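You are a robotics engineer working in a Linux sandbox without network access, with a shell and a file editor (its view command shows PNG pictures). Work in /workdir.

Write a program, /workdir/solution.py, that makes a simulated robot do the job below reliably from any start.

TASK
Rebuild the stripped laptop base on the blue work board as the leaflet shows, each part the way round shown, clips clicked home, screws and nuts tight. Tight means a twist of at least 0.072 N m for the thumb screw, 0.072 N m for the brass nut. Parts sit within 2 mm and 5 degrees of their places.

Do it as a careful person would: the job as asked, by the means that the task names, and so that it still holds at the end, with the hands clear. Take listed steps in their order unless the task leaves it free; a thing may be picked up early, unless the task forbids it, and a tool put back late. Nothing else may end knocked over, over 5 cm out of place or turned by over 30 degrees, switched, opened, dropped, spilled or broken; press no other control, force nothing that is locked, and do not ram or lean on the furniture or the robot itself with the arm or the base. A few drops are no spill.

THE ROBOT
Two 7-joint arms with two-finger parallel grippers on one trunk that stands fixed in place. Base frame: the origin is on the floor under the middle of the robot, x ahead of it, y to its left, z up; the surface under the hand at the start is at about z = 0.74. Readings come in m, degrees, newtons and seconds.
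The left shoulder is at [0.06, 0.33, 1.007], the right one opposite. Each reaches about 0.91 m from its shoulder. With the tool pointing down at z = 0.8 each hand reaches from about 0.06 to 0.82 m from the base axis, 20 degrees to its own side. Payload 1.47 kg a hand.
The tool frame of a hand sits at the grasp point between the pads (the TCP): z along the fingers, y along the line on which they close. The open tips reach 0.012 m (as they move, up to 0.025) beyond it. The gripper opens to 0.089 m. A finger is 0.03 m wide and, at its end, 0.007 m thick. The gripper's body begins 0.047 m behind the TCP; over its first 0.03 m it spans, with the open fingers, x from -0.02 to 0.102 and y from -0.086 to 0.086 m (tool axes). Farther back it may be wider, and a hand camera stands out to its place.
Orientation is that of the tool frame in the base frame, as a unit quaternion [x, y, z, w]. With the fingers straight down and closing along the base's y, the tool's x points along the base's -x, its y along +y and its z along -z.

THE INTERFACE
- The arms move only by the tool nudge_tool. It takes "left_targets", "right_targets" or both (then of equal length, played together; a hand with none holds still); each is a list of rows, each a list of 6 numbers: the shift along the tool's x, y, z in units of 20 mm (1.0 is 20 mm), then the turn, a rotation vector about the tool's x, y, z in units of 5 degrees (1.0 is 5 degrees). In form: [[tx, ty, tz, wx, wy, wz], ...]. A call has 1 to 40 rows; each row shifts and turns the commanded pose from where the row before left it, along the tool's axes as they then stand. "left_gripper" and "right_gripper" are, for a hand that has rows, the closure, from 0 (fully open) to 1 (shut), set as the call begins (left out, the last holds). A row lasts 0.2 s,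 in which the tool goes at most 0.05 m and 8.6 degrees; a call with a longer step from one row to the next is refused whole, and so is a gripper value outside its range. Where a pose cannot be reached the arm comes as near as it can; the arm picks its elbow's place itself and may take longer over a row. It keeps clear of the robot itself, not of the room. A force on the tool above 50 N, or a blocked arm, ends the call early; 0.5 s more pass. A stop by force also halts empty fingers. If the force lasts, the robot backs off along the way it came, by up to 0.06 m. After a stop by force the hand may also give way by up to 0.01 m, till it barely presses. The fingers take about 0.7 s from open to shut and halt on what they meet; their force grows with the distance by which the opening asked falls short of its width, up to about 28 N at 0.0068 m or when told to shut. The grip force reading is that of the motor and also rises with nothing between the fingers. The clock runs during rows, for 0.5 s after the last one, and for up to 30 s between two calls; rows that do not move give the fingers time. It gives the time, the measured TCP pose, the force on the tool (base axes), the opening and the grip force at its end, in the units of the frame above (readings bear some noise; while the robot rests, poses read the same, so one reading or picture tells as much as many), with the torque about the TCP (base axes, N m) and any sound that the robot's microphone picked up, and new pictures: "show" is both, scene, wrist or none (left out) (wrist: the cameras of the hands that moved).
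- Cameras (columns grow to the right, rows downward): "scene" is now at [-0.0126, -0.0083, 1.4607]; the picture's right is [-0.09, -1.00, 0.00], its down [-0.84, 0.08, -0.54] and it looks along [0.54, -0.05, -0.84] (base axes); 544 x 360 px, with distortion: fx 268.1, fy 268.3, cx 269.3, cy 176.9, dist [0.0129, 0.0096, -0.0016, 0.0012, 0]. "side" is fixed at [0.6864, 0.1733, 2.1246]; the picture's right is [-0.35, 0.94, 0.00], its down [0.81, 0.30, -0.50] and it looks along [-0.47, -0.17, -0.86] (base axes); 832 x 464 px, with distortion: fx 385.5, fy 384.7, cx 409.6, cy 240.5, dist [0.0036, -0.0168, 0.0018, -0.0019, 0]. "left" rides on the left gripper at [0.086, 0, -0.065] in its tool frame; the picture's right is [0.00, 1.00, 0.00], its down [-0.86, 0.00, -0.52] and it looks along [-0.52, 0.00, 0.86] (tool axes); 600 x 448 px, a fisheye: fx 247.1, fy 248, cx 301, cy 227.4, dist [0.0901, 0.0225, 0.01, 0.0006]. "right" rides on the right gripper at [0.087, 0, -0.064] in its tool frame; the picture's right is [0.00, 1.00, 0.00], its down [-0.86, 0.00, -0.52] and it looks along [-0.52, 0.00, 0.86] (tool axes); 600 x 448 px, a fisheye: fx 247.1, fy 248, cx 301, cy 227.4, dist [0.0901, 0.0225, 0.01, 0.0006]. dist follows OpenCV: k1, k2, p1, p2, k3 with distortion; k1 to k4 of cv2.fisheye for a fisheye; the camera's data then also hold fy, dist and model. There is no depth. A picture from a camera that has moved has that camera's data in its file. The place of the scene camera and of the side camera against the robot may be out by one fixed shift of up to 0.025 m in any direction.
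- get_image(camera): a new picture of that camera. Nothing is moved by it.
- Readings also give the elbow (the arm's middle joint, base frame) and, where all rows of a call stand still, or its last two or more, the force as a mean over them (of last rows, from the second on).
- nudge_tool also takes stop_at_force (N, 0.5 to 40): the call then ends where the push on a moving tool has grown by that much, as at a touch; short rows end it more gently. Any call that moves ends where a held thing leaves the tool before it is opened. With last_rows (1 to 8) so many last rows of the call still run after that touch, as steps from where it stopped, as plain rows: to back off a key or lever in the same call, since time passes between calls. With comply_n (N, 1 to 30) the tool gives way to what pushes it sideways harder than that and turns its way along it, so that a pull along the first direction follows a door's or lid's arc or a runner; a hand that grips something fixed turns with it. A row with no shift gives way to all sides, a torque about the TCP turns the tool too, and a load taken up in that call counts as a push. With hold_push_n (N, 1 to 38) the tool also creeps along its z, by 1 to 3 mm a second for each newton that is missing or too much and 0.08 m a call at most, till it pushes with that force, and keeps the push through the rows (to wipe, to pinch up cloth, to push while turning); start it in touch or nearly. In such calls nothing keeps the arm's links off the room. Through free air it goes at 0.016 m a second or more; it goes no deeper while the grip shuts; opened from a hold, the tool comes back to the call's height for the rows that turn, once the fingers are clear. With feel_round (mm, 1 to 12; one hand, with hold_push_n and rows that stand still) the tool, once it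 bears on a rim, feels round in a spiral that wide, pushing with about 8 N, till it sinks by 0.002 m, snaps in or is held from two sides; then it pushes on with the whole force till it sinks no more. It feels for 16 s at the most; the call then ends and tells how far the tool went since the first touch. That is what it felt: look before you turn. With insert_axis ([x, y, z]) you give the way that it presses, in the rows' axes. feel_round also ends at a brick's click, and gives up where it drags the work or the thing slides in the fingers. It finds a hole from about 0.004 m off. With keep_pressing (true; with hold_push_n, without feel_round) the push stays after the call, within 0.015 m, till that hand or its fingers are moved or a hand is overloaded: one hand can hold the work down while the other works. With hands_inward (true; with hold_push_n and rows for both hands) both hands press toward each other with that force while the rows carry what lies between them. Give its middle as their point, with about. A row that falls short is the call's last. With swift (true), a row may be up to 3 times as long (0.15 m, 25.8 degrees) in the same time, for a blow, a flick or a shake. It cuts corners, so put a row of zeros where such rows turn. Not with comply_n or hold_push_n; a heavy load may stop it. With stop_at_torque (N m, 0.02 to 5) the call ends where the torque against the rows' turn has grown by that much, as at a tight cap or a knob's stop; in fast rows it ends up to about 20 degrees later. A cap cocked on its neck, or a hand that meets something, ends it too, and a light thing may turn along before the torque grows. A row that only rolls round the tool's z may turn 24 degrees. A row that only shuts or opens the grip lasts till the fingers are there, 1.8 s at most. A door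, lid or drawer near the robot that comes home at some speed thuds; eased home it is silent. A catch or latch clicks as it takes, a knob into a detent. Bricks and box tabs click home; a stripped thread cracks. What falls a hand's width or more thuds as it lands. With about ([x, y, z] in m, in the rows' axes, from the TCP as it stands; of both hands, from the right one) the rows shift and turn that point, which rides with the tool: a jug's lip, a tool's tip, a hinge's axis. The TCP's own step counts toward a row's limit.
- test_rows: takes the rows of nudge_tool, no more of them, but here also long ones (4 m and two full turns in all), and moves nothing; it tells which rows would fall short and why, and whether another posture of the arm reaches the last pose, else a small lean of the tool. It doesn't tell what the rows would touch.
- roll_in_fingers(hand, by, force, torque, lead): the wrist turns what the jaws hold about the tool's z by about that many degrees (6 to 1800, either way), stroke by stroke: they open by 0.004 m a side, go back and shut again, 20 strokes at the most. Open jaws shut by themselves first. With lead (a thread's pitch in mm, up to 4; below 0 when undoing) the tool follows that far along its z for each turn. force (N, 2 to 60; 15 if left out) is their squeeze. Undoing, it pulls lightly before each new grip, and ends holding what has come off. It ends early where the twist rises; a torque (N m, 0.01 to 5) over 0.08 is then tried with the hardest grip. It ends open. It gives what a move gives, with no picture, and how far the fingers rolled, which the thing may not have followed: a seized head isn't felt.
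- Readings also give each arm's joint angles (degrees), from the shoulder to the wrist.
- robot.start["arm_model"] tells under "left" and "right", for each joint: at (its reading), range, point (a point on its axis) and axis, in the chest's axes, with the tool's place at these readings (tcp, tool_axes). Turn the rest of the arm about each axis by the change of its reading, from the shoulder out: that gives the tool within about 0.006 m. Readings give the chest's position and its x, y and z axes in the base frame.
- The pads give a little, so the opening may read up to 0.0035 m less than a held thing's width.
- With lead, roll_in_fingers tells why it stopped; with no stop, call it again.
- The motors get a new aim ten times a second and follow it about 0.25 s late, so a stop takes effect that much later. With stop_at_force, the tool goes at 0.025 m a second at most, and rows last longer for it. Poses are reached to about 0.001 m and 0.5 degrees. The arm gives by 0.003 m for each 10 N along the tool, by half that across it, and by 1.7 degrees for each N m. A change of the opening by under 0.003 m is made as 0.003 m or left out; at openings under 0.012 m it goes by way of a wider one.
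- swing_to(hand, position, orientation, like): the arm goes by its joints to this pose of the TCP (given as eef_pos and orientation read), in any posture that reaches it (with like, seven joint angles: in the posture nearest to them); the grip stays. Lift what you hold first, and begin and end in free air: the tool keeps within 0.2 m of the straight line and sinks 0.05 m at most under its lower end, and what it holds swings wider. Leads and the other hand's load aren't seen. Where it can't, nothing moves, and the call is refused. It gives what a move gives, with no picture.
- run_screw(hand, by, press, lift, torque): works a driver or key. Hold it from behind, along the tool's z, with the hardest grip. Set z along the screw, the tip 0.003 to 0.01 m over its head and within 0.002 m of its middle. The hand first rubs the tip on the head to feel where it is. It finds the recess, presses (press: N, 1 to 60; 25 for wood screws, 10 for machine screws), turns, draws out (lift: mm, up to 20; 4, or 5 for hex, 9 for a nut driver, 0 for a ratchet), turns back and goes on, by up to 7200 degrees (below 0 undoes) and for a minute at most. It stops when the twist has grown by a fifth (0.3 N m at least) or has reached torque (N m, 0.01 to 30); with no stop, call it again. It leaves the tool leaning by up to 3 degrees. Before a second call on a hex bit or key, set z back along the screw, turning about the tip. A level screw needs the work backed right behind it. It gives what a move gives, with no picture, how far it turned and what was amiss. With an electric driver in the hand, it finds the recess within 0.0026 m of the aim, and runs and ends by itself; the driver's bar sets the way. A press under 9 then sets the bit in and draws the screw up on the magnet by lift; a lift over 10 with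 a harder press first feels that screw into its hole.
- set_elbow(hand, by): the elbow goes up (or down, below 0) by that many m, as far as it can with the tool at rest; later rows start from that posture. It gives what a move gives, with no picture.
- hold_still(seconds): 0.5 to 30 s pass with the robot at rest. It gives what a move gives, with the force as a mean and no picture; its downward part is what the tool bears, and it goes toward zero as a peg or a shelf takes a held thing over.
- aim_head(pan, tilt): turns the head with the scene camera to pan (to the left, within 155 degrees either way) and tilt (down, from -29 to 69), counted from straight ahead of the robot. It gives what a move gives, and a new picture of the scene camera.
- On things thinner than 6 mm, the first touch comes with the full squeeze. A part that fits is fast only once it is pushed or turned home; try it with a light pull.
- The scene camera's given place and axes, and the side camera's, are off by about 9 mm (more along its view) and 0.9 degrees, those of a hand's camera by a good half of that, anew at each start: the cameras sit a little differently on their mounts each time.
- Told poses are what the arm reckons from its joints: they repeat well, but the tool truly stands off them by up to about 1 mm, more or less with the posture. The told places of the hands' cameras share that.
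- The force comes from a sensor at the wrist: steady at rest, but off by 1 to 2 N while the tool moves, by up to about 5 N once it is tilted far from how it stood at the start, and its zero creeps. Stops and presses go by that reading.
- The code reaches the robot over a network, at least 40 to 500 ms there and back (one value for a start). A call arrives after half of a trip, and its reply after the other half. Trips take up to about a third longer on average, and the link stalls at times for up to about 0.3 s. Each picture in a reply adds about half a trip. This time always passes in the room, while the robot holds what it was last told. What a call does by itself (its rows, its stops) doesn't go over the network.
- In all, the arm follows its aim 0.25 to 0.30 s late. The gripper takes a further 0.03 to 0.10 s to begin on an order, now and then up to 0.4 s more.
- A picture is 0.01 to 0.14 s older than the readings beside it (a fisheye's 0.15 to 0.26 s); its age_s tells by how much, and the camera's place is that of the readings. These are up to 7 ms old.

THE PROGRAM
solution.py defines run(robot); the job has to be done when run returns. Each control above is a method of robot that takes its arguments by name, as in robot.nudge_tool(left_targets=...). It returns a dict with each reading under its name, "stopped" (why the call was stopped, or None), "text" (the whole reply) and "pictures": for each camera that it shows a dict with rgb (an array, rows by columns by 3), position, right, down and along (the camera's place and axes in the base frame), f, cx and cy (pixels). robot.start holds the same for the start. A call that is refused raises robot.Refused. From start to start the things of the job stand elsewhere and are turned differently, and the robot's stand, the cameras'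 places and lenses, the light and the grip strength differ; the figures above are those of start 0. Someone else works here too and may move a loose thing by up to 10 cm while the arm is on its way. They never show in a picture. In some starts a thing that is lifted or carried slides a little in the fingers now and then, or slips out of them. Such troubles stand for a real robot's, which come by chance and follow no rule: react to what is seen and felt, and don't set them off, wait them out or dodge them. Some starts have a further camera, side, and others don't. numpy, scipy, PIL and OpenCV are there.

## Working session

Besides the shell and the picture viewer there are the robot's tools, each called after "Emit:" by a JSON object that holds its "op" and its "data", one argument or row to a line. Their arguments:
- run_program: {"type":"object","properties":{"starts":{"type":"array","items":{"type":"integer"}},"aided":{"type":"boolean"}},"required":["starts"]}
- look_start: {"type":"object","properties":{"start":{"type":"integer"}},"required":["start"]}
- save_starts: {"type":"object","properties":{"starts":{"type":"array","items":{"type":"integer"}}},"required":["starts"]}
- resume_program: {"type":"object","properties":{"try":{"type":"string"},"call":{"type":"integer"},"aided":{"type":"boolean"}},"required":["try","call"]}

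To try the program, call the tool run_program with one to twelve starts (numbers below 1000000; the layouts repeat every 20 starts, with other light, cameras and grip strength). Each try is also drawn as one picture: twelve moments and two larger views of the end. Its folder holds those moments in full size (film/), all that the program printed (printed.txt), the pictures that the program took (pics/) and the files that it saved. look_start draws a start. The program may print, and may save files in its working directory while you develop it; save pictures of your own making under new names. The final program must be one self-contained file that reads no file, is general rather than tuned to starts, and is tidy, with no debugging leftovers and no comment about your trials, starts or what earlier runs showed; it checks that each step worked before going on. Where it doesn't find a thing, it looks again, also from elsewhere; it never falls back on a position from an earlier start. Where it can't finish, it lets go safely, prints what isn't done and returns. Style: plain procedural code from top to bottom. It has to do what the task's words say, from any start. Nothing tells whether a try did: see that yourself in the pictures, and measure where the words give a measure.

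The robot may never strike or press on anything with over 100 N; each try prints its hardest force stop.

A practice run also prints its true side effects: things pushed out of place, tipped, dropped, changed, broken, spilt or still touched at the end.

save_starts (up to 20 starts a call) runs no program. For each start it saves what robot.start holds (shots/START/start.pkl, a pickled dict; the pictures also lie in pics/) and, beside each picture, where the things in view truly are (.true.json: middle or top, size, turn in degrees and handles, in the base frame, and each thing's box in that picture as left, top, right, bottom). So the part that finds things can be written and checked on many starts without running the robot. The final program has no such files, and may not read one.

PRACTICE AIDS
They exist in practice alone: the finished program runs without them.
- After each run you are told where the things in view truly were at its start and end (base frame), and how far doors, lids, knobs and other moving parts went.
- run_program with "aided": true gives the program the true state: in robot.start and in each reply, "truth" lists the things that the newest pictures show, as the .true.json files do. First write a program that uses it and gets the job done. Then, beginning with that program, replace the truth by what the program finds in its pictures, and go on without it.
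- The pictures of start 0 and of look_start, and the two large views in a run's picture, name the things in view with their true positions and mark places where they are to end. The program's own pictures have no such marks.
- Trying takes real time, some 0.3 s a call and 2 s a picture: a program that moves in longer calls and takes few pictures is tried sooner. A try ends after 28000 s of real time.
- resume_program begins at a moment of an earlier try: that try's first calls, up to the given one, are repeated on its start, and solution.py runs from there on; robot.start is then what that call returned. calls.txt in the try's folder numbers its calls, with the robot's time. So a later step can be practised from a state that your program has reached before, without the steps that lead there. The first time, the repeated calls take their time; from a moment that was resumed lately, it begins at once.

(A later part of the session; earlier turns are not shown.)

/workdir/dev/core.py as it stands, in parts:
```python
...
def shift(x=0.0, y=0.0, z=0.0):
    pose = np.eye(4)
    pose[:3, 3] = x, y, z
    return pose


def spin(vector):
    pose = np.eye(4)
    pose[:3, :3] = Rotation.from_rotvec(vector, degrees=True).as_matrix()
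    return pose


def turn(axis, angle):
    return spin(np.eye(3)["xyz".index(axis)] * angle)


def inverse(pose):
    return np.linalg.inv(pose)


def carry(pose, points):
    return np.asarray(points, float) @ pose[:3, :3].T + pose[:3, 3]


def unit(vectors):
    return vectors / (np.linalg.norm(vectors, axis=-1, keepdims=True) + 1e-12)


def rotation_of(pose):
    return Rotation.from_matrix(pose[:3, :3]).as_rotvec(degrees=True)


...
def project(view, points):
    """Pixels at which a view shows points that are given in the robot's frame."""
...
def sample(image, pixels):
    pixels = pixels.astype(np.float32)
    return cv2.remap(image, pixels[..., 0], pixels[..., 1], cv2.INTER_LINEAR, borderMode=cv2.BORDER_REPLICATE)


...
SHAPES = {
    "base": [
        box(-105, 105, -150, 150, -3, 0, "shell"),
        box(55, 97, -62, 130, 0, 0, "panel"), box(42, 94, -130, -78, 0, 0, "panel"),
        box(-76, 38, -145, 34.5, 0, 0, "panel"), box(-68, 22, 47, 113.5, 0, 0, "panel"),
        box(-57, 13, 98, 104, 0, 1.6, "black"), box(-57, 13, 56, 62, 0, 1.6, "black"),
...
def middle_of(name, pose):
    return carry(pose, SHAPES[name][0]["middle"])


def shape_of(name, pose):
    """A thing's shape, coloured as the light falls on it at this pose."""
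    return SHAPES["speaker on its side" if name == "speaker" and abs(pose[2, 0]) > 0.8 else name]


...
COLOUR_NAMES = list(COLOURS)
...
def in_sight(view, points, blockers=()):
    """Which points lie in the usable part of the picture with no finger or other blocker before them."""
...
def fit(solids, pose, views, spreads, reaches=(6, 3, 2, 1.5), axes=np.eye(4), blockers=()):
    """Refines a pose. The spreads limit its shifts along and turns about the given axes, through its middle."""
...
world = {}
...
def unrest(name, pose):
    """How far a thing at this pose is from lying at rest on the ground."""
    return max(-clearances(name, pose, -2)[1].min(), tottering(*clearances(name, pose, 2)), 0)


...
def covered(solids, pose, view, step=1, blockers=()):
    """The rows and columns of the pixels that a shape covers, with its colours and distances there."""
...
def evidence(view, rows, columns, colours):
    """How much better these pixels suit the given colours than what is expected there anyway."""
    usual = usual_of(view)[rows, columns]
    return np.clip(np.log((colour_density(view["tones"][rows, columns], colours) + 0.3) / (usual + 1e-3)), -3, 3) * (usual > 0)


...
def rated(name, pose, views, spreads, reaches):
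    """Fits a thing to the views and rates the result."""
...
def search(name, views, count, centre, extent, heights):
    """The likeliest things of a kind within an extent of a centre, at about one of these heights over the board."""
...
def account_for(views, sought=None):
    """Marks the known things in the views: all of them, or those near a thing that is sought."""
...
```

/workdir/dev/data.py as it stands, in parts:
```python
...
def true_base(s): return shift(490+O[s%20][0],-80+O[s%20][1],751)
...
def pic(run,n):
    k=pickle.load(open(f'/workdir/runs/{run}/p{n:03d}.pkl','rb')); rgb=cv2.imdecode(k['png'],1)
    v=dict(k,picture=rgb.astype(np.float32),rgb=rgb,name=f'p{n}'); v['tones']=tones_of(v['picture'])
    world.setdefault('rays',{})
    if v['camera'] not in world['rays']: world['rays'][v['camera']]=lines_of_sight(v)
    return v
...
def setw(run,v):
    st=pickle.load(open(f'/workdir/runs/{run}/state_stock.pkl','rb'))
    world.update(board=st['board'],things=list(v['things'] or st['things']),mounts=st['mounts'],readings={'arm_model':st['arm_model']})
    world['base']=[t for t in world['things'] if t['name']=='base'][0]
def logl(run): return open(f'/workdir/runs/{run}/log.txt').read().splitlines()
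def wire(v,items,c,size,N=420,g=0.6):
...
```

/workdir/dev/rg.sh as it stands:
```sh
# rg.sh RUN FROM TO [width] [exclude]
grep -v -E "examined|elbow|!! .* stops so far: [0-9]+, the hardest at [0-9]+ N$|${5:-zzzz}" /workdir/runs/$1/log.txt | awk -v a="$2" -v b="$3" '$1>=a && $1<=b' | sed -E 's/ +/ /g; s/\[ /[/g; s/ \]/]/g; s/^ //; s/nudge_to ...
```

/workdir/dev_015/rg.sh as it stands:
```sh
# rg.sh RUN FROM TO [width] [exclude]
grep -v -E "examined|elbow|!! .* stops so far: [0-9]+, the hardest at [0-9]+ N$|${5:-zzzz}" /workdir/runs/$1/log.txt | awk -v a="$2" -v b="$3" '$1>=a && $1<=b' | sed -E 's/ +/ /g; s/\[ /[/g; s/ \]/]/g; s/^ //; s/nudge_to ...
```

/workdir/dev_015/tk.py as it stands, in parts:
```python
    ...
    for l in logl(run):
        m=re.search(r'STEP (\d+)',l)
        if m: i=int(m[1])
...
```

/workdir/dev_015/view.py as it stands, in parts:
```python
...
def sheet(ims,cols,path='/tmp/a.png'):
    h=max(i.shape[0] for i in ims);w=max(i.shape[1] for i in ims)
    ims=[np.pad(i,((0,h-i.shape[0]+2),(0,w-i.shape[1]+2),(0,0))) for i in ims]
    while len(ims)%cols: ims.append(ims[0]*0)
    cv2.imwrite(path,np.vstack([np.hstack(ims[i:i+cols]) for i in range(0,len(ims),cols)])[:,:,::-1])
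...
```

```bash
cd /workdir/dev; cat > t.py <<'E'
from data import *
for d in sorted(glob.glob('/workdir/runs/01[4567]_*')):
    r=d.split('/')[-1]
    try: L=logl(r)
    except Exception: continue
    step=None; row=None; ho=''
    def flush():
        global row
        if row: print(row)
        row=None
    for l in L:
        m=re.search(r'STEP (\d+)',l)
        if m: step=int(m[1]); flush()
        w=l.split()
        if step not in (8,9) or len(w)<4: continue
        B=[np.array(b.replace('[','').split(),float) for b in re.findall(r'\[([-\d. \[e]+?)\]',l)] if w[3] in('slip','afresh','touch','turned','pulled','felt','eased','host','CHECK') else None
        if w[3]=='offered': ho='H'
        if w[3]=='slip': sl=f'sl{w[4][1:]}>{w[5][1:]}'+str(B[0].round(0).astype(int)).replace(' ','')
        if w[3]=='shut': sl=''
        if w[3]=='afresh': sl+='A'
        if w[3]=='host': hs=np.hypot(*B[0][:2])
        if w[3]=='touch': flush(); row=f'{r[1:3]}.{r[-3:]} {step}{ho} {w[1]} {sl} h{hs:.1f} T{B[0][2]:.1f}'; ho=''
        if row and w[3]=='eased': row+=f' E{B[0][2]:.1f}'
        if row and w[3]=='turned': row+=f' t{B[0][2]:.1f},{-B[1][2]:.0f} f{B[2][2]:.0f}'
        if row and w[3]=='pulled': row+=f' P{-B[2][2]:.1f}'
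        if row and w[3]=='CHECK': row+=' C '+' '.join(l.split('TRUE')[-1].replace('[ ','[').split()[-1:])
    flush()
E
python t.py | tail -52
```

```text
14.120 9H p052 sl.51>.51[20-2] h0.6 T3.3 E3.0 t0.6,90 f3 P3.2
14.120 8H p173 sl.46>.45[-202] h1.1 T2.7 t0.2,90 f4 P0.4
14.122 9H p111 sl.36>.43[-301] h0.7 T2.0 t0.6,105 f2 P5.0
14.122 9H p127 sl.41>.05[301] h0.5 T13.7 E12.5
14.122 9 p129 sl.55>.04[30-1]A h0.1 T10.6 E10.3
14.133 9H p052 sl.43>.47[-70-1] h0.9 T5.7 E4.9
14.133 9 p054 sl.48>.43[000]A h0.4 T4.4 E4.4
14.133 9H p068 sl.63>.59[20-2] h0.4 T3.7 E3.4
14.133 9 p070 sl.65>.56[20-1]A h0.4 T2.6 t0.4,90 f2 P4.0
14.136 9H p040 sl.34>.37[20-2] h0.3 T2.1 t0.2,90 f3 P3.7 C 0
14.136 9H p063 sl.54>.40[-10-1] h0.4 T13.9 E12.1
14.136 9 p065 sl.77>.27[-90-1]A h0.1 T10.2 E5.2
14.136 9 p070 sl.11>.89[400] h0.1 T13.2
15.120 9H p027 sl.37>.37[-202] h0.2 T3.2 t0.5,105 f3 P4.6
15.122 9H p022 sl.27>.26[-202] h0.4 T2.4 t0.2,105 f3 P3.9
15.134 9H p030 sl.72>.73[000] h1.2 T60.6 E53.5
15.134 9 p032 sl.63>.65[20-2]A h1.1 T67.8 E53.6
15.134 9H p041 sl.46>.46[000] h0.7 T27.2 E5.8
15.134 9 p043 sl.51>.49[000]A h0.1 T31.3 E6.5
15.134 9 p048 sl.22>.22[-202] h0.9 T3.0 t0.4,105 f4 P3.7
16.120 8H p020 sl.58>.58[000] h0.5 T-0.1 t0.3,120 f4 P-0.0 C 180 C 180 C 180
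16.123 9H p021 sl.53>.52[-202] h0.1 T2.6 t-0.0,120 f4 P3.8
16.129 8H p036 sl.53>.54[-202] h1.2 T2.9 t1.0,105 f2 P5.0
16.134 8H p040 sl.42>.46[-304] h1.0 T3.7 E1.8 t1.0,105 f4 P5.2
17.140 8H p111 sl.33>.33[000] h0.8 T4.8 E2.8 t0.7,90 f5 P4.1
17.140 9H p120 sl.33>.33[000] h0.1 T1.7 t-0.1,105 f6 P4.4
17.142 8H p106 sl.28>.28[-202] h0.6 T1.9 t0.9,105 f3 P4.0
17.142 9H p115 sl.28>.28[000] h0.9 T5.5 E1.0 t1.0,105 f3 P0.1 C 0
17.142 9 p123 sl.21>.39[-10-1] h0.3 T2.6 t0.5,105 f3 P-0.0 C 90
17.142 9H p139 sl.41>.41[20-2] h2.0 T6.2 C 0
17.144 8H p106 sl.46>.44[-202] h0.1 T3.4 E0.9 t0.7,105 f5 P3.4
17.144 9H p115 sl.51>.50[-403] h1.0 T3.9 E2.4 t-0.3,90 f7 P2.9
17.145 8H p106 sl.31>.33[-100] h0.1 T3.1 t0.7,90 f3 P4.5 C 0 C 0
17.147 8H p120 sl.44>.45[-202] h0.1 T4.4 E1.0 t0.6,90 f4 P4.2
17.147 9H p134 sl.47>.46[000] h0.4 T1.9 t0.3,105 f4 P3.3
17.148 8H p342 sl.44>.42[-404] h0.5 T3.6 E1.9 t0.8,105 f5 P4.9
17.148 9H p357 sl.43>.43[000] h0.8 T2.6 t0.4,105 f2 P4.6
17.149 8H p106 sl.41>.41[-304] h1.3 T3.5 E2.3 t0.9,105 f4 P4.7
17.149 9H p125 sl.39>.38[20-2] h1.0 T2.7 t0.3,105 f4 P3.9
17.152 8H p106 sl.34>.34[-304] h0.4 T5.2 E2.3 t0.8,90 f5 P4.5
17.152 9H p141 sl.49>.49[000] h0.7 T4.2 E2.5 t0.4,105 f6 P2.4
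17.154 8H p349 sl.54>.54[-202] h1.3 T3.1 t0.1,105 f3 P-0.0 C 90
17.154 8H p496 sl.56>.55[000] h1.5 T11.3 E5.5
17.154 8 p498 sl.56>.55[-202]A h0.3 T11.3 E5.7
17.154 8 p508 sl.41>.40[000] h0.4 T11.2 E5.3
17.154 8 p510 sl.41>.37[000]A h1.6 T11.0 E5.3
17.154 9H p537 sl.62>.63[-202] h0.9 T2.3 t0.3,105 f1 P5.5
17.155 8H p106 sl.34>.35[-202] h0.7 T3.0 t0.5,90 f3 P4.2
17.155 9H p115 sl.45>.43[000] h0.6 T4.4 E3.2 t0.2,105 f5 P1.1 C 0
17.156 8H p099 sl.32>.31[-101] h0.4 T2.7 t2.0,105 f-1 P6.3
17.158 8H p115 sl.65>.61[-404] h0.3 T6.0 C 0
17.158 9H p126 sl.80>.77[-404] h0.7 T4.5 E1.5 t-0.2,90 f6 P2.8
```

```bash
cd /workdir/dev; sh rg.sh 017_start140 652 668 170 | cut -d' ' -f1,2,4-; echo; sh rg.sh 017_start152 80 92 170 | cut -d' ' -f1,2,4-; grep -A14 -E "^#(86|87) " ../runs/017_start152/replies.txt | grep -E "^#|left_(eef|force|fin|gra)|stopped" | cut -c1-200;  grep -A14 -E "^#(661|662) " ../runs/017_start140/replies.txt | grep -E "^#|left_(eef|force|fin|gra)|stopped" | cut -c1-200
```

```text
654 p172 host mainboard [-0.11 0.29 0.06] [0.04 -0.01 -0.13] 0.53
655 p172 touch [[-0.1 -0.26 0.17] r[0.2 0. -0.2]] [0.5 1.1 0.2] [-0.12 0.12 -0.02] 30.00
660 p174 host mainboard [-0.05 -0.42 0.01] [0. -0.02 0.13] 0.55
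660 p174 CHECK memory [[0.2 0. 0.27] r[0.7 -0.6 -0.3]] 0.75 3.23 TRUE [-45. -20. 14.] yaw -90 tilt 0
662 p174 !! stops so far: 1, the hardest at 50 N | the force on the tool passed its limit at 50 N (the readings are from after the stop); 
662 p174 pressed 26 [-0.33 1.26 0.35] [0.5 1.2 2.5]
663 p174 pressed 38 [-0.53 2.46 -0.45] [-0.2 2.4 3.3]
664 p174 STATE 15 real 6841
664 p174 STEP 16 cell

80 p034 in hand [0.19 0.01 -0.26] [0.01 0.67 0.13]
85 p036 host base [-0.67 -0.39 -0.01] [-0. -0.09 -0.07] 0.76
86 p036 touch [[0.49 -0.08 0.31] r[-0. -0.3 0.1]] [-0.4 0.5 1.9] [-0.03 0.06 -0.02] 16.10
87 p036 !! stops so far: 1, the hardest at 50 N | the force on the tool passed its limit at 50 N (the readings are from after the stop); 
91 p038 host base [0.12 0.05 -0.29] [-0.05 -0.05 -0.02] 0.75
91 p038 CHECK speaker [[0.08 -0.14 -0.45] r[0. 0.7 0.1]] 0.75 3.39 TRUE [-90. 100. 6.] yaw -90 tilt 0
91 p038 STATE 1 real 883
91 p038 STEP 2 speaker
#86 nudge_tool {'stop_at_force': 7, 'left_targets': 14}
left_eef_pos: [0.4502, 0.17, 0.7822]
left_force: [-0.4, 0.5, 1.9]
left_finger_gap: 0.0161
left_grasp_force: 21.7
#87 nudge_tool {'left_gripper': 0.7691441441441441, 'left_targets': 1}
left_eef_pos: [0.4503, 0.1701, 0.7827]
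left_force: [0.0, -0.1, 0.2]
left_finger_gap: 0.0172
left_grasp_force: 0.1
#661 nudge_tool {'left_gripper': 0.7747747747747747, 'left_targets': 13}
left_eef_pos: [0.4454, -0.1014, 0.8023]
left_force: [0.7, 0.6, -0.2]
left_finger_gap: 0.0204
left_grasp_force: 0.0
#662 nudge_tool {'stop_at_force': 26, 'left_targets': 18}
left_eef_pos: [0.444, -0.099, 0.7925]
left_force: [0.5, 1.2, 2.5]
left_finger_gap: 0.02
left_grasp_force: 0.7
```

```bash
cd /workdir/dev; cat > t.py <<'E'
from data import *
ims=[]
for r,ps in (('017_start148',(85,86,87,88,89)),('017_start154',(83,84,85,86,87)),('017_start145',(78,79)),('017_start142',(83,84))):
    s=int(r[-3:]); c=carry(true_base(s),[36.3,138.5,7])
    if s in (145,142):
        p=int([l for l in logl(r) if 'CHECK jack' in l][0].split()[1][1:]); ps=(p,)
    for q in ps:
        v=pic(r,q); ims.append(wire(v,[],c,50,240,0.55))
V.sheet(ims,6)
E
python t.py; grep -n -A12 '"jack"' p2_models.py | head -50 | cut -c1-210
```

```text
120:    "jack": [
121-        box(-7, 7, -8, 8, 0, 13, "black"),
122-        box(-7, 7, 2.2, 8, 13, 13, "orange"),
123-        box(-5, -1, -7.8, -4.4, 13, 13, "red"),
124-        disc(0, 6.5, 4.6, 8, 8, "orange", place=turn("z", 180) @ turn("x", 90)),
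125-        disc(0, 6.5, 2.6, 8.01, 8.01, "hole", place=turn("z", 180) @ turn("x", 90))],
126-    "mainboard": [
127-        box(-54, 54, -88, 88, 0, 1.6, "green", corner=3),
128-        *[disc(x, y, 5.2, 1.6, 1.6, "ring") for x, y in ((46, 80), (-46, 80), (46, -8), (-46, -80))],
129-        box(13, 35, 8, 68, 1.6, 4.6, "bed"), box(-39, -17, 8, 68, 1.6, 4.6, "bed"),
130-        box(39.8, 43.6, 11, 65, 1.6, 5.1, "cream"), box(-12.4, -8.6, 11, 65, 1.6, 5.1, "cream"),
131-        box(-10, 30, -54, -14, 1.6, 4.8, "cream"),
132-        box(-44.5, -23.5, -38, -14, 1.6, 4.6, "bed"),
--
180:    "jack": [np.eye(4), turn("y", 90), turn("y", -90), turn("x", 90), turn("x", -90), turn("y", 180)],
181-    "nut": [np.eye(4), turn("y", 90)],
182-    "screw": [turn("y", 90), turn("x", 180)],
183-    "heat sink": [np.eye(4), spin([-4, -9, 0]), spin([-7, -16, 0])],
184-}
185-
186-# Further ways in which a thing may come to lie once it has slipped from the fingers.
187-OVERTURNED = turn("x", 180)
188-FALLEN_LIES = {
189-    "speaker": [OVERTURNED], "switch card": [OVERTURNED, turn("y", 97)], "port card": [OVERTURNED, turn("x", -90)],
190-    "processor": [OVERTURNED], "memory": [OVERTURNED], "radio card": [OVERTURNED],
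191-}
192-
--
194:SMALL = ("screw", "nut", "jack", "speaker")
195-
196-# The turn about its own upright axis after which a thing looks the same again, if less than a full turn.
197-PERIODS = {"switch card": 180, "foam": 180, "sticker": 180}
198-
199-# Turns after which a thing looks much the same, so that they have to be tried out.
200-QUARTERS = [turn("z", angle) for angle in (90, 180, 270)]
201-LOOKALIKES = {
202-    "fan": QUARTERS, "processor": QUARTERS, "radio card": QUARTERS, "switch card": [], "cell": [],
203-    "heat sink": [spin([8, 0, 0]), spin([-8, 0, 0]), spin([0, 8, 0]), spin([0, -8, 0])],
204-    "speaker": [turn("y", angle) for angle in (0, 25, -25, 90, -90, 180)] + [shift(0, 0, -8.5) @ turn("y", 180)],
205:    "jack": [spin(vector) for vector in Rotation.create_group("O").as_rotvec(degrees=True)],
206-    "screw": [turn("z", angle) @ turn("y", 90) for angle in range(0, 360, 30)] + [turn("x", 180)],
207-    "nut": [turn("z", angle) @ turn("y", 90) for angle in range(0, 360, 30)] + [np.eye(4)],
208-}
209-
210-# What turns a round part upside down in its place.
211-UPENDED = {"screw": shift(0, 0, 11.4) @ OVERTURNED, "nut": shift(0, 0, 10) @ OVERTURNED, "cell": shift(0, 0, 3.2) @ OVERTURNED}
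212-
213-
214-def corners_of(solids, pose=np.eye(4)):
215-    return carry(pose, np.concatenate([solid["corners"] for solid in solids]))
```

View /tmp/a.png

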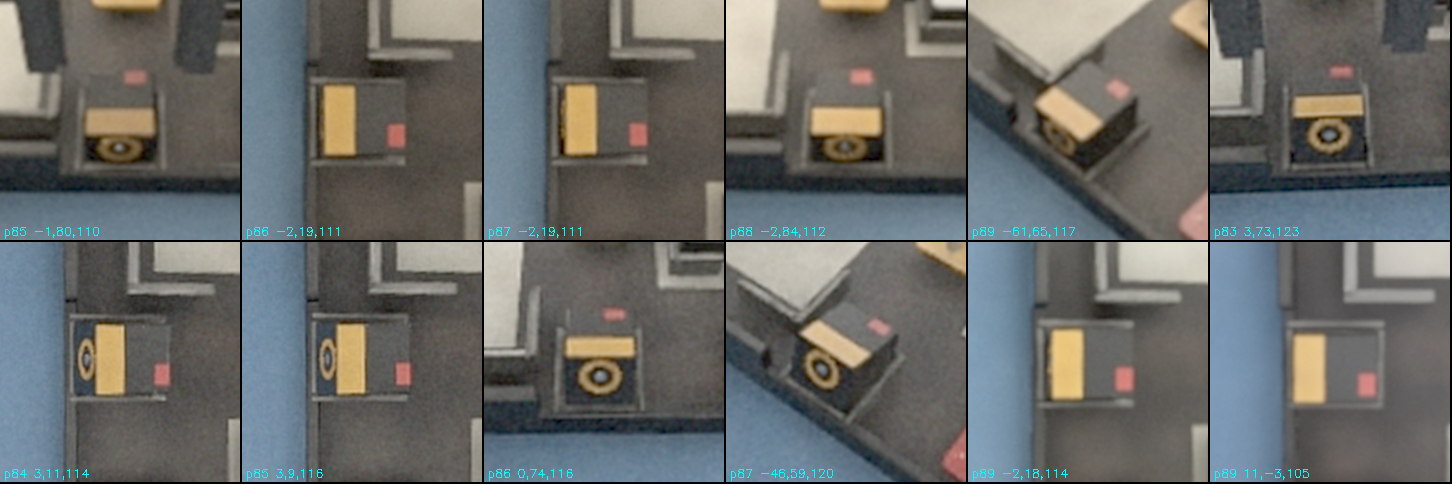

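```bash
cd /workdir/dev; for s in 148 154; do awk '/CHECK jack/{p=1} p' ../runs/017_start$s/log.txt | grep -E "examined|change|found" | head -9 | sed -E 's/ +/ /g; s/np.float64//g; s/\[ /[/g' | cut -c1-150; echo; done; cat p2b_colour.py p2c_tones.py | cut -c1-170
```

```text
 228 p088 432.8 examined jack 2 2.14 0.49 [[573.95 203.8 758.45] r[-29. 9.7 0.6]] level -1.09 [[575.11 208.89 761.45] r[0. 0. 0.8]] [(0.9), (1.0), (2.
 236 p092 451.6 examined jack 6 1.02 0.41 [[576.9 209.11 751.65] r[1.6 -1.6 -0.8]] level 1.16 [[576.59 208.78 751.73] r[0. -0. -0.6]] [(-0.4), (-0.3),
 238 p093 464.2 change [575.02 219.15 757.24] 0.70
 242 p095 469.2 examined jack 2 3.46 0.70 [[577.37 208.59 752.74] r[-2.4 -2.2 0. ]] level 3.13 [[577.12 209.03 752.59] r[-0. -0. 0.5]] [(1.5), (1.9), 
 250 p099 491.6 examined jack 6 1.44 0.47 [[577.21 208.94 752.04] r[0.5 -3.6 -1.4]] level 1.52 [[576.56 208.88 751.93] r[0. -0. -1.]] [(-0.4), (-0.3),
 250 p099 491.6 change [576.27 197.9 752.94] 0.31
 254 p101 504.5 examined jack 2 2.82 0.60 [[575.89 207.81 753.25] r[-2.5 2.6 2.5]] level 2.78 [[576.32 208.4 752.8 ] r[-0. 0. 1.7]] [(1.6), (1.6), (2.
 262 p105 525.6 examined jack 6 1.28 0.46 [[576.28 209.23 751.86] r[1.4 1.3 -0.2]] level 1.41 [[576.47 208.96 751.94] r[0. 0. -0.3]] [(-0.6), (-0.3), 
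 262 p105 525.6 change [632.53 -65.85 758.12] 0.23

 227 p086 496.5 examined jack 2 1.73 0.52 [[577.42 144.73 766.63] r[-102.2 0.7 2. ]] level 1.38 [[576.71 144.83 767.34] r[-90. 0.3 -0.3]] [(1.4), (1.4
 235 p090 517.9 examined jack 6 0.70 0.42 [[577.65 144.15 766.09] r[-89.5 -5. 0.8]] level 0.51 [[577.17 144.13 766.32] r[-90. -1.1 1. ]] [(0.5), (0.5)
 237 p091 531.2 change [320.11 324.72 743.04] 0.76
 241 p093 539.4 examined jack 2 1.73 0.41 [[280.91 302.74 757.06] r[-69.4 127.8 -43.5]] level 0.35 [[284.41 301.1 759.72] r[86.9 -157.6 0. ]] [(1.4), 
 249 p097 564.1 examined jack 6 0.81 0.38 [[280.95 302.41 757.42] r[-66.4 128.9 -37.3]] level -0.84 [[284.68 301.48 759.96] r[-82.3 160.1 -0. ]] [(0.4
 251 p098 572.8 examined jack 7 0.70 0.35 [[287.16 299.58 756.27] r[-106.9 -68.8 19.9]] level -0.52 [[288.87 299.17 752.96] r[-81.7 -44.7 44.7]] [(0.4
 256 p099 589.0 examined jack 8 0.72 0.33 [[286.59 299.17 755.6 ] r[-104.5 -69.8 15.6]] level -0.28 [[287.7 298.77 751.66] r[-82.9 -41.6 41.6]] [(0.2)
 260 p101 602.2 examined jack 2 0.22 0.37 [[281.1 287.88 750.73] r[-93.6 -7.4 12. ]] level 0.14 [[281.49 288.54 749.7 ] r[-89.6 -10.5 10.5]] [(-0.0), 
 260 p101 602.2 change [333.89 308.49 743.04] 0.70

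# ---------------------------------------------------------------- colours

# Usual brightness, blueness and greenness of each material, then the spread of each.
COLOURS = {
    "any": (0.00, 0.10, 0.00, 0.90, 0.70, 0.30),
    "hole": (-0.80, 0.10, 0.00, 0.55, 0.70, 0.18),
    "shell": (-0.85, 0.05, -0.01, 0.38, 0.07, 0.03),
    "panel": (0.39, 0.05, 0.02, 0.14, 0.04, 0.02),
    "plastic": (-0.22, 0.09, 0.01, 0.38, 0.05, 0.03),
    "casing": (0.39, 0.11, 0.03, 0.12, 0.05, 0.02),
    "black": (-0.75, 0.20, 0.00, 0.33, 0.13, 0.03),
    "charcoal": (-0.62, 0.16, 0.00, 0.28, 0.05, 0.025),
    "bed": (-0.50, 0.16, 0.02, 0.25, 0.06, 0.06),
    "cream": (0.35, 0.00, 0.05, 0.25, 0.13, 0.04),
    "blue": (0.03, 0.96, 0.06, 0.23, 0.14, 0.04),
    "trim": (0.20, 0.12, 0.01, 0.30, 0.05, 0.02),
    "steel": (0.20, 0.10, 0.02, 0.42, 0.15, 0.06),
    "knurl": (0.08, 0.17, 0.01, 0.36, 0.10, 0.02),
    "thread": (-0.45, 0.15, 0.02, 0.30, 0.20, 0.04),
    "white": (0.56, 0.17, 0.00, 0.15, 0.04, 0.02),
    "gold": (0.23, -0.38, 0.15, 0.25, 0.18, 0.05),
    "orange": (0.07, -0.72, 0.15, 0.21, 0.17, 0.05),
    "red": (-0.17, -0.59, -0.35, 0.19, 0.21, 0.08),
    "green": (-0.13, 0.28, 0.30, 0.27, 0.09, 0.09),
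    "ring": (0.09, -0.16, 0.02, 0.38, 0.27, 0.03),
    "copper": (0.05, -0.59, -0.03, 0.29, 0.16, 0.03),
    "fins": (-0.77, -0.33, -0.09, 0.37, 0.36, 0.06),
    "brass": (0.00, -0.45, 0.18, 0.40, 0.18, 0.07),
    "pink": (0.35, -0.06, -0.16, 0.20, 0.05, 0.02),
    "board": (-0.10, 0.73, 0.02, 0.20, 0.06, 0.02),
    "table": (-0.16, 0.11, 0.01, 0.17, 0.06, 0.02),
    "dull brass": (-0.45, -0.20, 0.14, 0.35, 0.30, 0.06),
    "shadow": (-1.15, 0.14, 0.01, 0.35, 0.06, 0.025),
    "dark blue": (-0.65, 0.95, 0.05, 0.35, 0.16, 0.04),
    "dull trim": (-0.50, 0.10, 0.02, 0.28, 0.05, 0.02),
}
COLOUR_NAMES = list(COLOURS)
COLOUR_TABLE = np.array(list(COLOURS.values()), np.float32)


def tones_of(picture):
    """Brightness, blueness and greenness of each pixel, in light that is evened out by the blue board's colour."""
    small = cv2.resize(picture, None, fx=0.125, fy=0.125, interpolation=cv2.INTER_AREA) + 4
    logs = np.log(small)
    blueness = logs[..., 2] - logs[..., 0]
    board = (blueness > 0.45) & (blueness < 1.2) & (small[..., 1] > 40) & (small[..., 1] > small[..., 0] * 1.2)
    gains = np.ones(3)
    if board.sum() > 20:
        middle = np.median(logs[board], 0)
        board &= np.abs(logs - middle).max(2) < 0.5
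        weight = cv2.GaussianBlur(board.astype(np.float32), (0, 0), 7)
        shading = cv2.GaussianBlur((logs - middle).mean(2) * board, (0, 0), 7) / (weight + 0.05)
        gains = np.exp(-cv2.resize(shading, picture.shape[1::-1]))[..., None] * (np.array([75, 115, 165]) / np.exp(middle))
    red, green, blue = np.log(picture * gains + 10).astype(np.float32).transpose(2, 0, 1)
    return np.dstack([(red + green + blue) / 3 - 4.8, blue - red, green - (red + blue) / 2])


def likeness(tones, colours):
    table = COLOUR_TABLE[colours]
    return 0.1 + 0.9 * np.exp(-0.25 * np.sum(((tones - table[..., :3]) / table[..., 3:]) ** 2, -1))


def density(tones, middle, spread):
    """A bell with long tails: how usual these tones are for a colour."""
    return (1 + np.sum(((tones - middle) / spread) ** 2, -1) / 5) ** -4 / np.prod(spread, -1)
```

```bash
cd /workdir/dev; cat p3_fit.py; sed -n 60,100p p2_models.py | cut -c1-180
```

```text
# ---------------------------------------------------------------- fitting a shape to pictures

def cast(solids, eye, targets):
    """First solid face on the line from the eye to each target: its colour, and the share of the way to it."""
    lines = targets - eye
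    lengths = np.linalg.norm(lines, axis=1)
    nearest = np.full(len(targets), np.inf)
    colours = np.full(len(targets), COLOUR_NAMES.index("any"))
    for solid in solids:
        to_middle = solid["middle"] - eye
        near = np.flatnonzero(to_middle @ to_middle - (lines @ to_middle / lengths) ** 2 <= solid["radius"] ** 2)
        if len(near) == 0:
            continue
        rates = lines[near] @ solid["normals"].T
        rates[np.abs(rates) < 1e-9] = 1e-9
        shares = (solid["limits"] - solid["normals"] @ eye) / rates
        entries = np.where(rates < 0, shares, -np.inf)
        faces = entries.argmax(1)
        entry = entries.max(1)
        hit = (entry > 0) & (entry < np.where(rates > 0, shares, np.inf).min(1)) & (entry < nearest[near])
        nearest[near[hit]] = entry[hit]
        colours[near[hit]] = np.array([COLOUR_NAMES.index(c) for c in solid["colours"]])[faces[hit]]
    return colours, nearest


def in_sight(view, points, blockers=()):
    """Which points lie in the usable part of the picture with no finger or other blocker before them."""
    pixels = project(view, points)
    height, width = view["tones"].shape[:2]
    seen = (pixels[:, 0] > 5) & (pixels[:, 0] < width - 6) & (pixels[:, 1] > 5) & (pixels[:, 1] < height - 6)
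    if view["model"] == "fisheye":
        seen &= (np.hypot(pixels[:, 0] - width / 2, pixels[:, 1] - height / 2) < 0.49 * width) & (pixels[:, 1] < 0.87 * height)
    for solids, pose in list(view["blockers"]) + list(blockers):
        back = inverse(pose)
        seen &= cast(solids, carry(back, view["pose"][:3, 3]), carry(back, points))[1] > 1
    return seen


def outline(solids, pose, view, blockers=(), most=450):
    """Points on the edges that the view shows, with each edge's direction and the colours to both sides."""
    eye = carry(inverse(pose), view["pose"][:3, 3])
    start, end, first, second, sharp = (np.array(column) for column in zip(*[e for s in solids for e in s["edges"]]))
    faces_first, faces_second = np.sum((eye - start) * first, 1) > 0, np.sum((eye - start) * second, 1) > 0
    shown = (faces_first != faces_second) | (faces_first & sharp)
    start, end = start[shown], end[shown]
    lengths = np.linalg.norm(end - start, axis=1)
    pixel = np.linalg.norm(start.mean(0) - eye) / view["f"]
    steps = np.arange(0.3 * pixel, lengths.sum(), max(1.2 * pixel, lengths.sum() / (2 * most)))
    index = np.searchsorted(np.cumsum(lengths), steps)
    along = unit(end - start)[index]
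    points = end[index] - along * (np.cumsum(lengths)[index] - steps)[:, None]
    distances = np.linalg.norm(points - eye, axis=1)
    aside = unit(np.cross(along, points - eye)) * (distances / view["f"])[:, None]
    colours, shares = cast(solids, eye, np.r_[points - 1.2 * aside, points + 1.2 * aside, points - 0.2 * aside, points + 0.2 * aside])
    colours, shares = colours.reshape(4, -1), shares.reshape(4, -1)
    keep = (shares[2:].min(0) > 1 - 1.5 / distances) & (colours[0] != colours[1]) & np.all(colours[:2] == colours[2:], 0)
    keep &= in_sight(view, carry(pose, points), blockers)
    return points[keep], along[keep], aside[keep], colours[0, keep], colours[1, keep]


def edge_strengths(solids, pose, view, reach, blockers=()):
    """For each outline point, how much the picture looks like that edge at steps along its normal."""
    points, along, aside, before, after = outline(solids, pose, view, blockers)
    if len(points) < 8:
        return None
    pixels = project(view, carry(pose, points))
    tangents = unit(project(view, carry(pose, points + 0.1 * along)) - pixels)
    normals = np.c_[-tangents[:, 1], tangents[:, 0]]
    normals *= np.sign(np.sum(normals * (project(view, carry(pose, points + aside)) - pixels), 1))[:, None]
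    steps = np.arange(-reach - 2, reach + 2.01, 0.5)
    line = pixels[:, None] + normals[:, None] * steps[:, None]
    grey = sum(sample(view["picture"], line + tangents[:, None] * k) for k in (-0.8, 0, 0.8)) / 3
    slopes = np.linalg.norm(grey[:, 5:-3] - grey[:, 3:-5], axis=2)
    tones = sample(view["tones"], line)
    match = 1.0
    for near, far, colours, beyond in ((tones[:, :-8], tones[:, 8:], before, after), (tones[:, 8:], tones[:, :-8], after, before)):
        match = match * likeness(near, colours[:, None])
        match[beyond == 0] *= 1.05 - 0.6 * likeness(far[beyond == 0], colours[beyond == 0, None])
    return {"points": points, "pixels": pixels, "normals": normals, "steps": steps[4:-4], "slopes": slopes,
            "strengths": slopes / (slopes + 12) * match}


def edge_offsets(edges, expected, reach):
    """The likeliest place of each edge along its normal, to a fraction of a pixel, and its weight."""
    slopes, steps = edges["slopes"], edges["steps"]
    peaks = np.zeros(slopes.shape, bool)
    peaks[:, 1:-1] = (slopes[:, 1:-1] >= slopes[:, :-2]) & (slopes[:, 1:-1] > slopes[:, 2:])
    rated = edges["strengths"] * peaks / (1 + ((steps - expected[:, None]) / reach) ** 4)
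    rows, best = np.arange(len(slopes)), np.clip(rated.argmax(1), 1, len(steps) - 2)
    left, middle, right = slopes[rows, best - 1], slopes[rows, best], slopes[rows, best + 1]
    return steps[best] + 0.25 * np.clip((left - right) / np.minimum(left - 2 * middle + right, -1e-6), -1, 1), rated[rows, best]


def common_offset(edges, reach):
    """The shift of the whole outline in the picture that suits all edges best, as offsets along the normals."""
    grid = np.arange(-reach, reach + 0.1, 0.75)
    shifts = np.array([(u, v) for u in grid for v in grid if math.hypot(u, v) <= reach])
    offsets = edges["normals"] @ shifts.T
    columns = np.clip(np.rint((offsets - edges["steps"][0]) * 2).astype(int), 0, len(edges["steps"]) - 1)
    totals = np.take_along_axis(edges["strengths"], columns, 1).sum(0)
    return offsets[:, np.argmax(totals * (1 - 0.1 * np.sum(shifts ** 2, 1) / reach ** 2))]


def adjust(scene, spreads, reaches, searches=True):
    """Least squares on edges. scene(values) lists (solids, pose, view, blockers); spreads are the values' priors.

    Returns the values and the share of outline points that ended on an edge of the picture."""
    spreads = np.array(spreads, float)
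    values, agreement = np.zeros(len(spreads)), 0.0
    for stage, reach in enumerate(reaches):
        found = []
        for number, (solids, pose, view, blockers) in enumerate(scene(values)):
            edges = edge_strengths(solids, pose, view, reach + 1, blockers)
            if edges:
                rough = searches and stage == 0
                expected = common_offset(edges, reach) if rough else np.zeros(len(edges["points"]))
                offsets, weights = edge_offsets(edges, expected, min(reach, 2.5) if rough else reach)
                found.append((number, edges, offsets, weights))
        if not found:
            return values, 0.0

        def misses(trial):
            placed = scene(trial)
            return np.concatenate([np.sum((project(placed[n][2], carry(placed[n][1], e["points"])) - e["pixels"]) * e["normals"], 1) - o
                                   for n, e, o, _ in found])

        weights = np.concatenate([w for *_, w in found])
        errors = misses(values)
        rates = np.array([(misses(values + 0.01 * step) - errors) / 0.01 for step in np.eye(len(values))]).T
        change = np.zeros(len(values))
        for softness in np.geomspace(reach, max(0.4, reach / 4), 5):
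            trust = 2 * weights / (1 + ((errors + rates @ change) / softness) ** 2)
            change = -np.linalg.solve((rates.T * trust) @ rates + np.diag(spreads ** -2), (rates.T * trust) @ errors + values / spreads ** 2)
        values = values + change
        agreement = float(np.mean(np.minimum(weights / 0.15, 1) * np.exp(-(errors + rates @ change) ** 2)))
    return values, agreement


def fit(solids, pose, views, spreads, reaches=(6, 3, 2, 1.5), axes=np.eye(4), blockers=()):
    """Refines a pose. The spreads limit its shifts along and turns about the given axes, through its middle."""
    corners = np.concatenate([s["corners"] for s in solids])
    pivot = shift(*carry(pose, corners.mean(0)))
    pivot[:3, :3] = axes[:3, :3]
    local = inverse(pivot) @ pose

    def moved(values):
        return pivot @ shift(*values[:3]) @ spin(values[3:]) @ local

    values, agreement = adjust(lambda v: [(solids, moved(v), view, blockers) for view in views], spreads, reaches)
    return moved(values), agreement




def guides(x0, x1, y0, y1, z0, z1, leg, colour):
    """Four angles round the corners of a rectangle."""
    solids = []
    for x, inward_x in ((x0, 1), (x1, -1)):
        for y, inward_y in ((y0, 1), (y1, -1)):
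            for length_x, length_y in ((leg, 0), (0, leg)):
                solids.append(box(*sorted([x - 2 * inward_x, x + length_x * inward_x]),
                                  *sorted([y - 2 * inward_y, y + length_y * inward_y]), z0, z1, colour))
    return solids


def speaker(face, flank, lug_face, trim):
    return [box(-8, 8, -24, 24, 0, 13, face, flank, corner=2),
            box(-6, 6, 24, 35, 0, 4.5, lug_face, "blue"), box(-6, 6, -35, -24, 0, 4.5, lug_face, "blue"),
            *holes([(0, 29.7), (0, -29.7)], 2.3, 4.5), oval(15.4, 5.6, 13.2, trim), oval(12.9, 3.9, 13.21, face)]


SHAPES = {
    "base": [
        box(-105, 105, -150, 150, -3, 0, "shell"),
        box(55, 97, -62, 130, 0, 0, "panel"), box(42, 94, -130, -78, 0, 0, "panel"),
        box(-76, 38, -145, 34.5, 0, 0, "panel"), box(-68, 22, 47, 113.5, 0, 0, "panel"),
        box(-57, 13, 98, 104, 0, 1.6, "black"), box(-57, 13, 56, 62, 0, 1.6, "black"),
        box(17.5, 20.5, 65, 95, 0, 5.5, "any"), box(28, 42, 80, 90, 0, 4.4, "plastic"),
        box(-55, 5, 141, 145.5, 0, 4.4, "plastic"), box(27, 45.7, 128.2, 149, 0, 4.3, "any"),
        *[disc(x, y, 4, 0, 4.4, "plastic") for x, y in ((35, 98), (35, 72), (1, 128), (-51, 128))],
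        *[disc(x, y, 3.4, 0, 7, "plastic") for x, y in ((28, -138), (6, -20), (-46, -20), (-54, -100), (-8, -92))],
        *[disc(x, y, 4.9, 0, 7, "plastic") for x, y in ((28, 22), (-64, -138))],
        *[disc(x, y, 2, 0, 13, "any") for x, y in ((28, 22), (-64, -138))],
        *[disc(-90, y, 2.2, 0, 9, "any") for y in (130, 70, -70, -130)],
        *[box(x - 4.4, x + 4.4, y - 4.4, y + 4.4, 0, 7, "brass", "plastic", 1.5) for x, y in ((28, -66), (-64, 22))],
        *guides(52, 100, -66.5, 134.5, 0, 6.8, 16, "plastic"), *guides(39.7, 96.3, -132.3, -75.7, 0, 5.2, 10, "plastic"),
        *guides(-61.4, 17.4, 52.6, 107.4, 0, 5.5, 10, "plastic"),
        *[box(x0, x1, 147.3, 150, 0, top, "shell") for x0, x1, top in ((-105, -64, 11.4), (-64, 27, 4), (48.5, 105, 11.4))],
        *[box(x0, x1, -150, -147.3, 0, top, "shell") for x0, x1, top in ((-105, -47, 11.4), (-47, 0, 7), (0, 105, 11.4))],
        box(-105, -102.3, -147.3, 147.3, 0, 4, "shell"),
        box(102.3, 105, -150, -67, 0, 11.4, "shell"), box(95, 105, 140, 150, 0, 14.3, "shell"), box(95, 105, -150, -145, 0, 14.3, "shell"),
        *[box(*sorted([x * x0, x * 113.5]), *sorted([y * y0, y * 158.5]), -3, 3.5, "shell")
          for x in (1, -1) for y in (1, -1) for x0, y0 in ((106, 120.5), (75, 151))]],
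```

```bash
cd /workdir/dev; cat > tj.py <<'E'
from data import *
core.note=lambda *a:None
def setup(r,ps):
    views=[pic(r,q) for q in ps]; setw(r,views[0]); world.update(upset=True,failed=[],aims={})
    me=[t for t in world['things'] if t['name']=='jack' and not t.get('fitted')]
    world['things']=[t for t in world['things'] if t['name']!='jack']
    for v in views: v['blockers']=v['blockers'][:1]
    T=views[-1].get('truth') or []; T=T['things'] if isinstance(T,dict) else T
    T=[t for t in T if 'jack' in t['name']]
    return views,(dict(me[0]) if me else None),(T[0] if T else None)
def parts(name,pose,views):
    out={}
    for v in views:
        rows,cols,c,_=covered(shape_of(name,pose),pose,v,1); e=evidence(v,rows,cols,c)
        for k in np.unique(c): out.setdefault(COLOUR_NAMES[k],[]).append(e[c==k])
    return {k:(len(np.concatenate(v)),round(float(np.concatenate(v).mean()),1)) for k,v in out.items()}
if __name__=='__main__':
  for r,ps,tilt in (('017_start148',(85,86),0),('017_start148',range(87,93),0),('017_start154',(85,86),20),('017_start154',range(85,91),20)):
    views,me,T=setup(r,ps); c=np.array(T['centre'])*1000
    pose=shift(*c)@turn('x',tilt)@shift(0,0,-6.5); thing=dict(name='jack',pose=pose,fallen=True); world['things'].append(thing); account_for(views,thing)
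    b=rated('jack',pose,views,[2,2,2,5,5,5],(4,2,1.5)); print(r,len(views),round(b['rating'],2),round(b['agreement'],2),rotation_of(b['pose']).round(),middle_of('jack',b['pose'])-c,round(unrest('jack',b['pose']),1),parts('jack',b['pose'],views))
    if tilt:
        w=shift(577.42,144.73,766.63)@spin([-102.2,0.7,2]); b=rated('jack',w,views,[2,2,2,5,5,5],(4,2,1.5)); print('  wrong',round(b['rating'],2),round(b['agreement'],2),round(unrest('jack',b['pose']),1),parts('jack',b['pose'],views))
E
python tj.py
```

```text
017_start148 2 0.88 0.35 [-0. -1.  2.] [ 0.19 -0.2  -0.78] 3.9 {'hole': (50, -1.6), 'black': (1364, 0.4), 'orange': (843, 0.8), 'red': (108, 1.5)}
017_start148 6 1.1 0.42 [ 1. -1. -1.] [ 0.65 -0.14 -0.81] 3.8 {'hole': (106, -1.2), 'black': (4142, -0.2), 'orange': (1704, 0.9), 'red': (243, 1.4)}
017_start154 2 1.29 0.5 [21.  0.  2.] [0.75 1.07 0.21] 4.6 {'hole': (114, -1.4), 'black': (1471, 0.4), 'orange': (871, 0.8), 'red': (94, 1.4)}
  wrong 1.75 0.55 0.9 {'black': (1969, -0.5), 'orange': (100, 2.2), 'red': (16, -3.0)}
017_start154 6 0.76 0.46 [22.  0.  1.] [ 0.72  1.07 -0.05] 5.0 {'hole': (198, -1.3), 'black': (4210, 0.1), 'orange': (1856, 0.5), 'red': (215, 0.9)}
  wrong 0.67 0.36 0.5 {'black': (5745, -0.6), 'orange': (241, 0.4), 'red': (53, -2.8)}
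```

```bash
cd /workdir/dev; cat > t.py <<'E'
from tj import *
S={k:[] for k in ('top','ring','blacktop','side','red','hole')}; prof=[]
for d in sorted(glob.glob('/workdir/runs/017_*')):
    r=d.split('/')[-1]; l=[l for l in logl(r) if 'CHECK jack' in l][0]; p=int(l.split()[1][1:])
    views,me,T=setup(r,(p-1,p)); 
    if T is None: continue
    c=np.array(T['centre'])*1000; pose=shift(*c)@turn('x',T['tilt'])@shift(0,0,-6.5)
    for v in views:
        q,a=fit(SHAPES['jack'],pose,[v],[2,2,0.5,2,2,2],(4,2,1.5))
        def tone(pts): 
            P=carry(q,np.array(pts,float)); ok=in_sight(v,P); return sample(v['tones'],project(v,P)[None])[0][ok]
        S['top']+=list(tone([(x,y,13) for x in range(-5,6,2) for y in (3.7,5,6.5)])); S['blacktop']+=list(tone([(x,y,13) for x in range(-5,6,2) for y in (-3,-1.5,0)])); S['red']+=list(tone([(x,y,13) for x in (-3.7,-3,-2.3) for y in (-6.6,-5.6)]))
        if unit(carry(inverse(q),v['pose'][:3,3]))[1]>0.45:
            prof.append([tone([(rr*math.cos(t),8,6.5+rr*math.sin(t)) for t in np.arange(0,6.28,0.3)]).mean(0) for rr in np.arange(0,6.5,0.5)])
            S['ring']+=list(tone([(rr*math.cos(t),8,6.5+rr*math.sin(t)) for t in np.arange(0,6.28,0.3) for rr in (3.2,3.6,4)]))
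            S['side']+=list(tone([(x,8,z) for x in (-6,6) for z in (6,9,11)]))
for k,v in S.items():
    if v: print(k,len(v),np.median(v,0),np.std(v,0))
print(np.mean(prof,0).T)
E
python t.py; grep -n '"orange"' p*.py | cut -c1-150
```

```text
top 428 [ 0.17 -0.73  0.15] [0.12 0.13 0.05]
ring 378 [-1.18 -0.56  0.1 ] [0.43 0.18 0.05]
blacktop 429 [-0.72  0.13 -0.  ] [0.13 0.04 0.02]
side 36 [-1.77  0.15 -0.01] [0.22 0.22 0.05]
red 144 [-0.09 -0.62 -0.34] [0.13 0.12 0.05]
[[-1.17 -1.15 -1.09 -0.99 -0.96 -1.01 -1.08 -1.15 -1.21 -1.25 -1.31 -1.38 -1.4 ]
 [-0.34 -0.36 -0.41 -0.43 -0.46 -0.55 -0.62 -0.61 -0.5  -0.36 -0.25 -0.2  -0.19]
 [ 0.06  0.07  0.08  0.08  0.09  0.1   0.12  0.12  0.09  0.06  0.05  0.04  0.04]]
p2_models.py:112:        box(-8, 8, -18, 18, 0, 2, "orange", corner=2),
p2_models.py:122:        box(-7, 7, 2.2, 8, 13, 13, "orange"),
p2_models.py:124:        disc(0, 6.5, 4.6, 8, 8, "orange", place=turn("z", 180) @ turn("x", 90)),
p2b_colour.py:22:    "orange": (0.07, -0.72, 0.15, 0.21, 0.17, 0.05),
```

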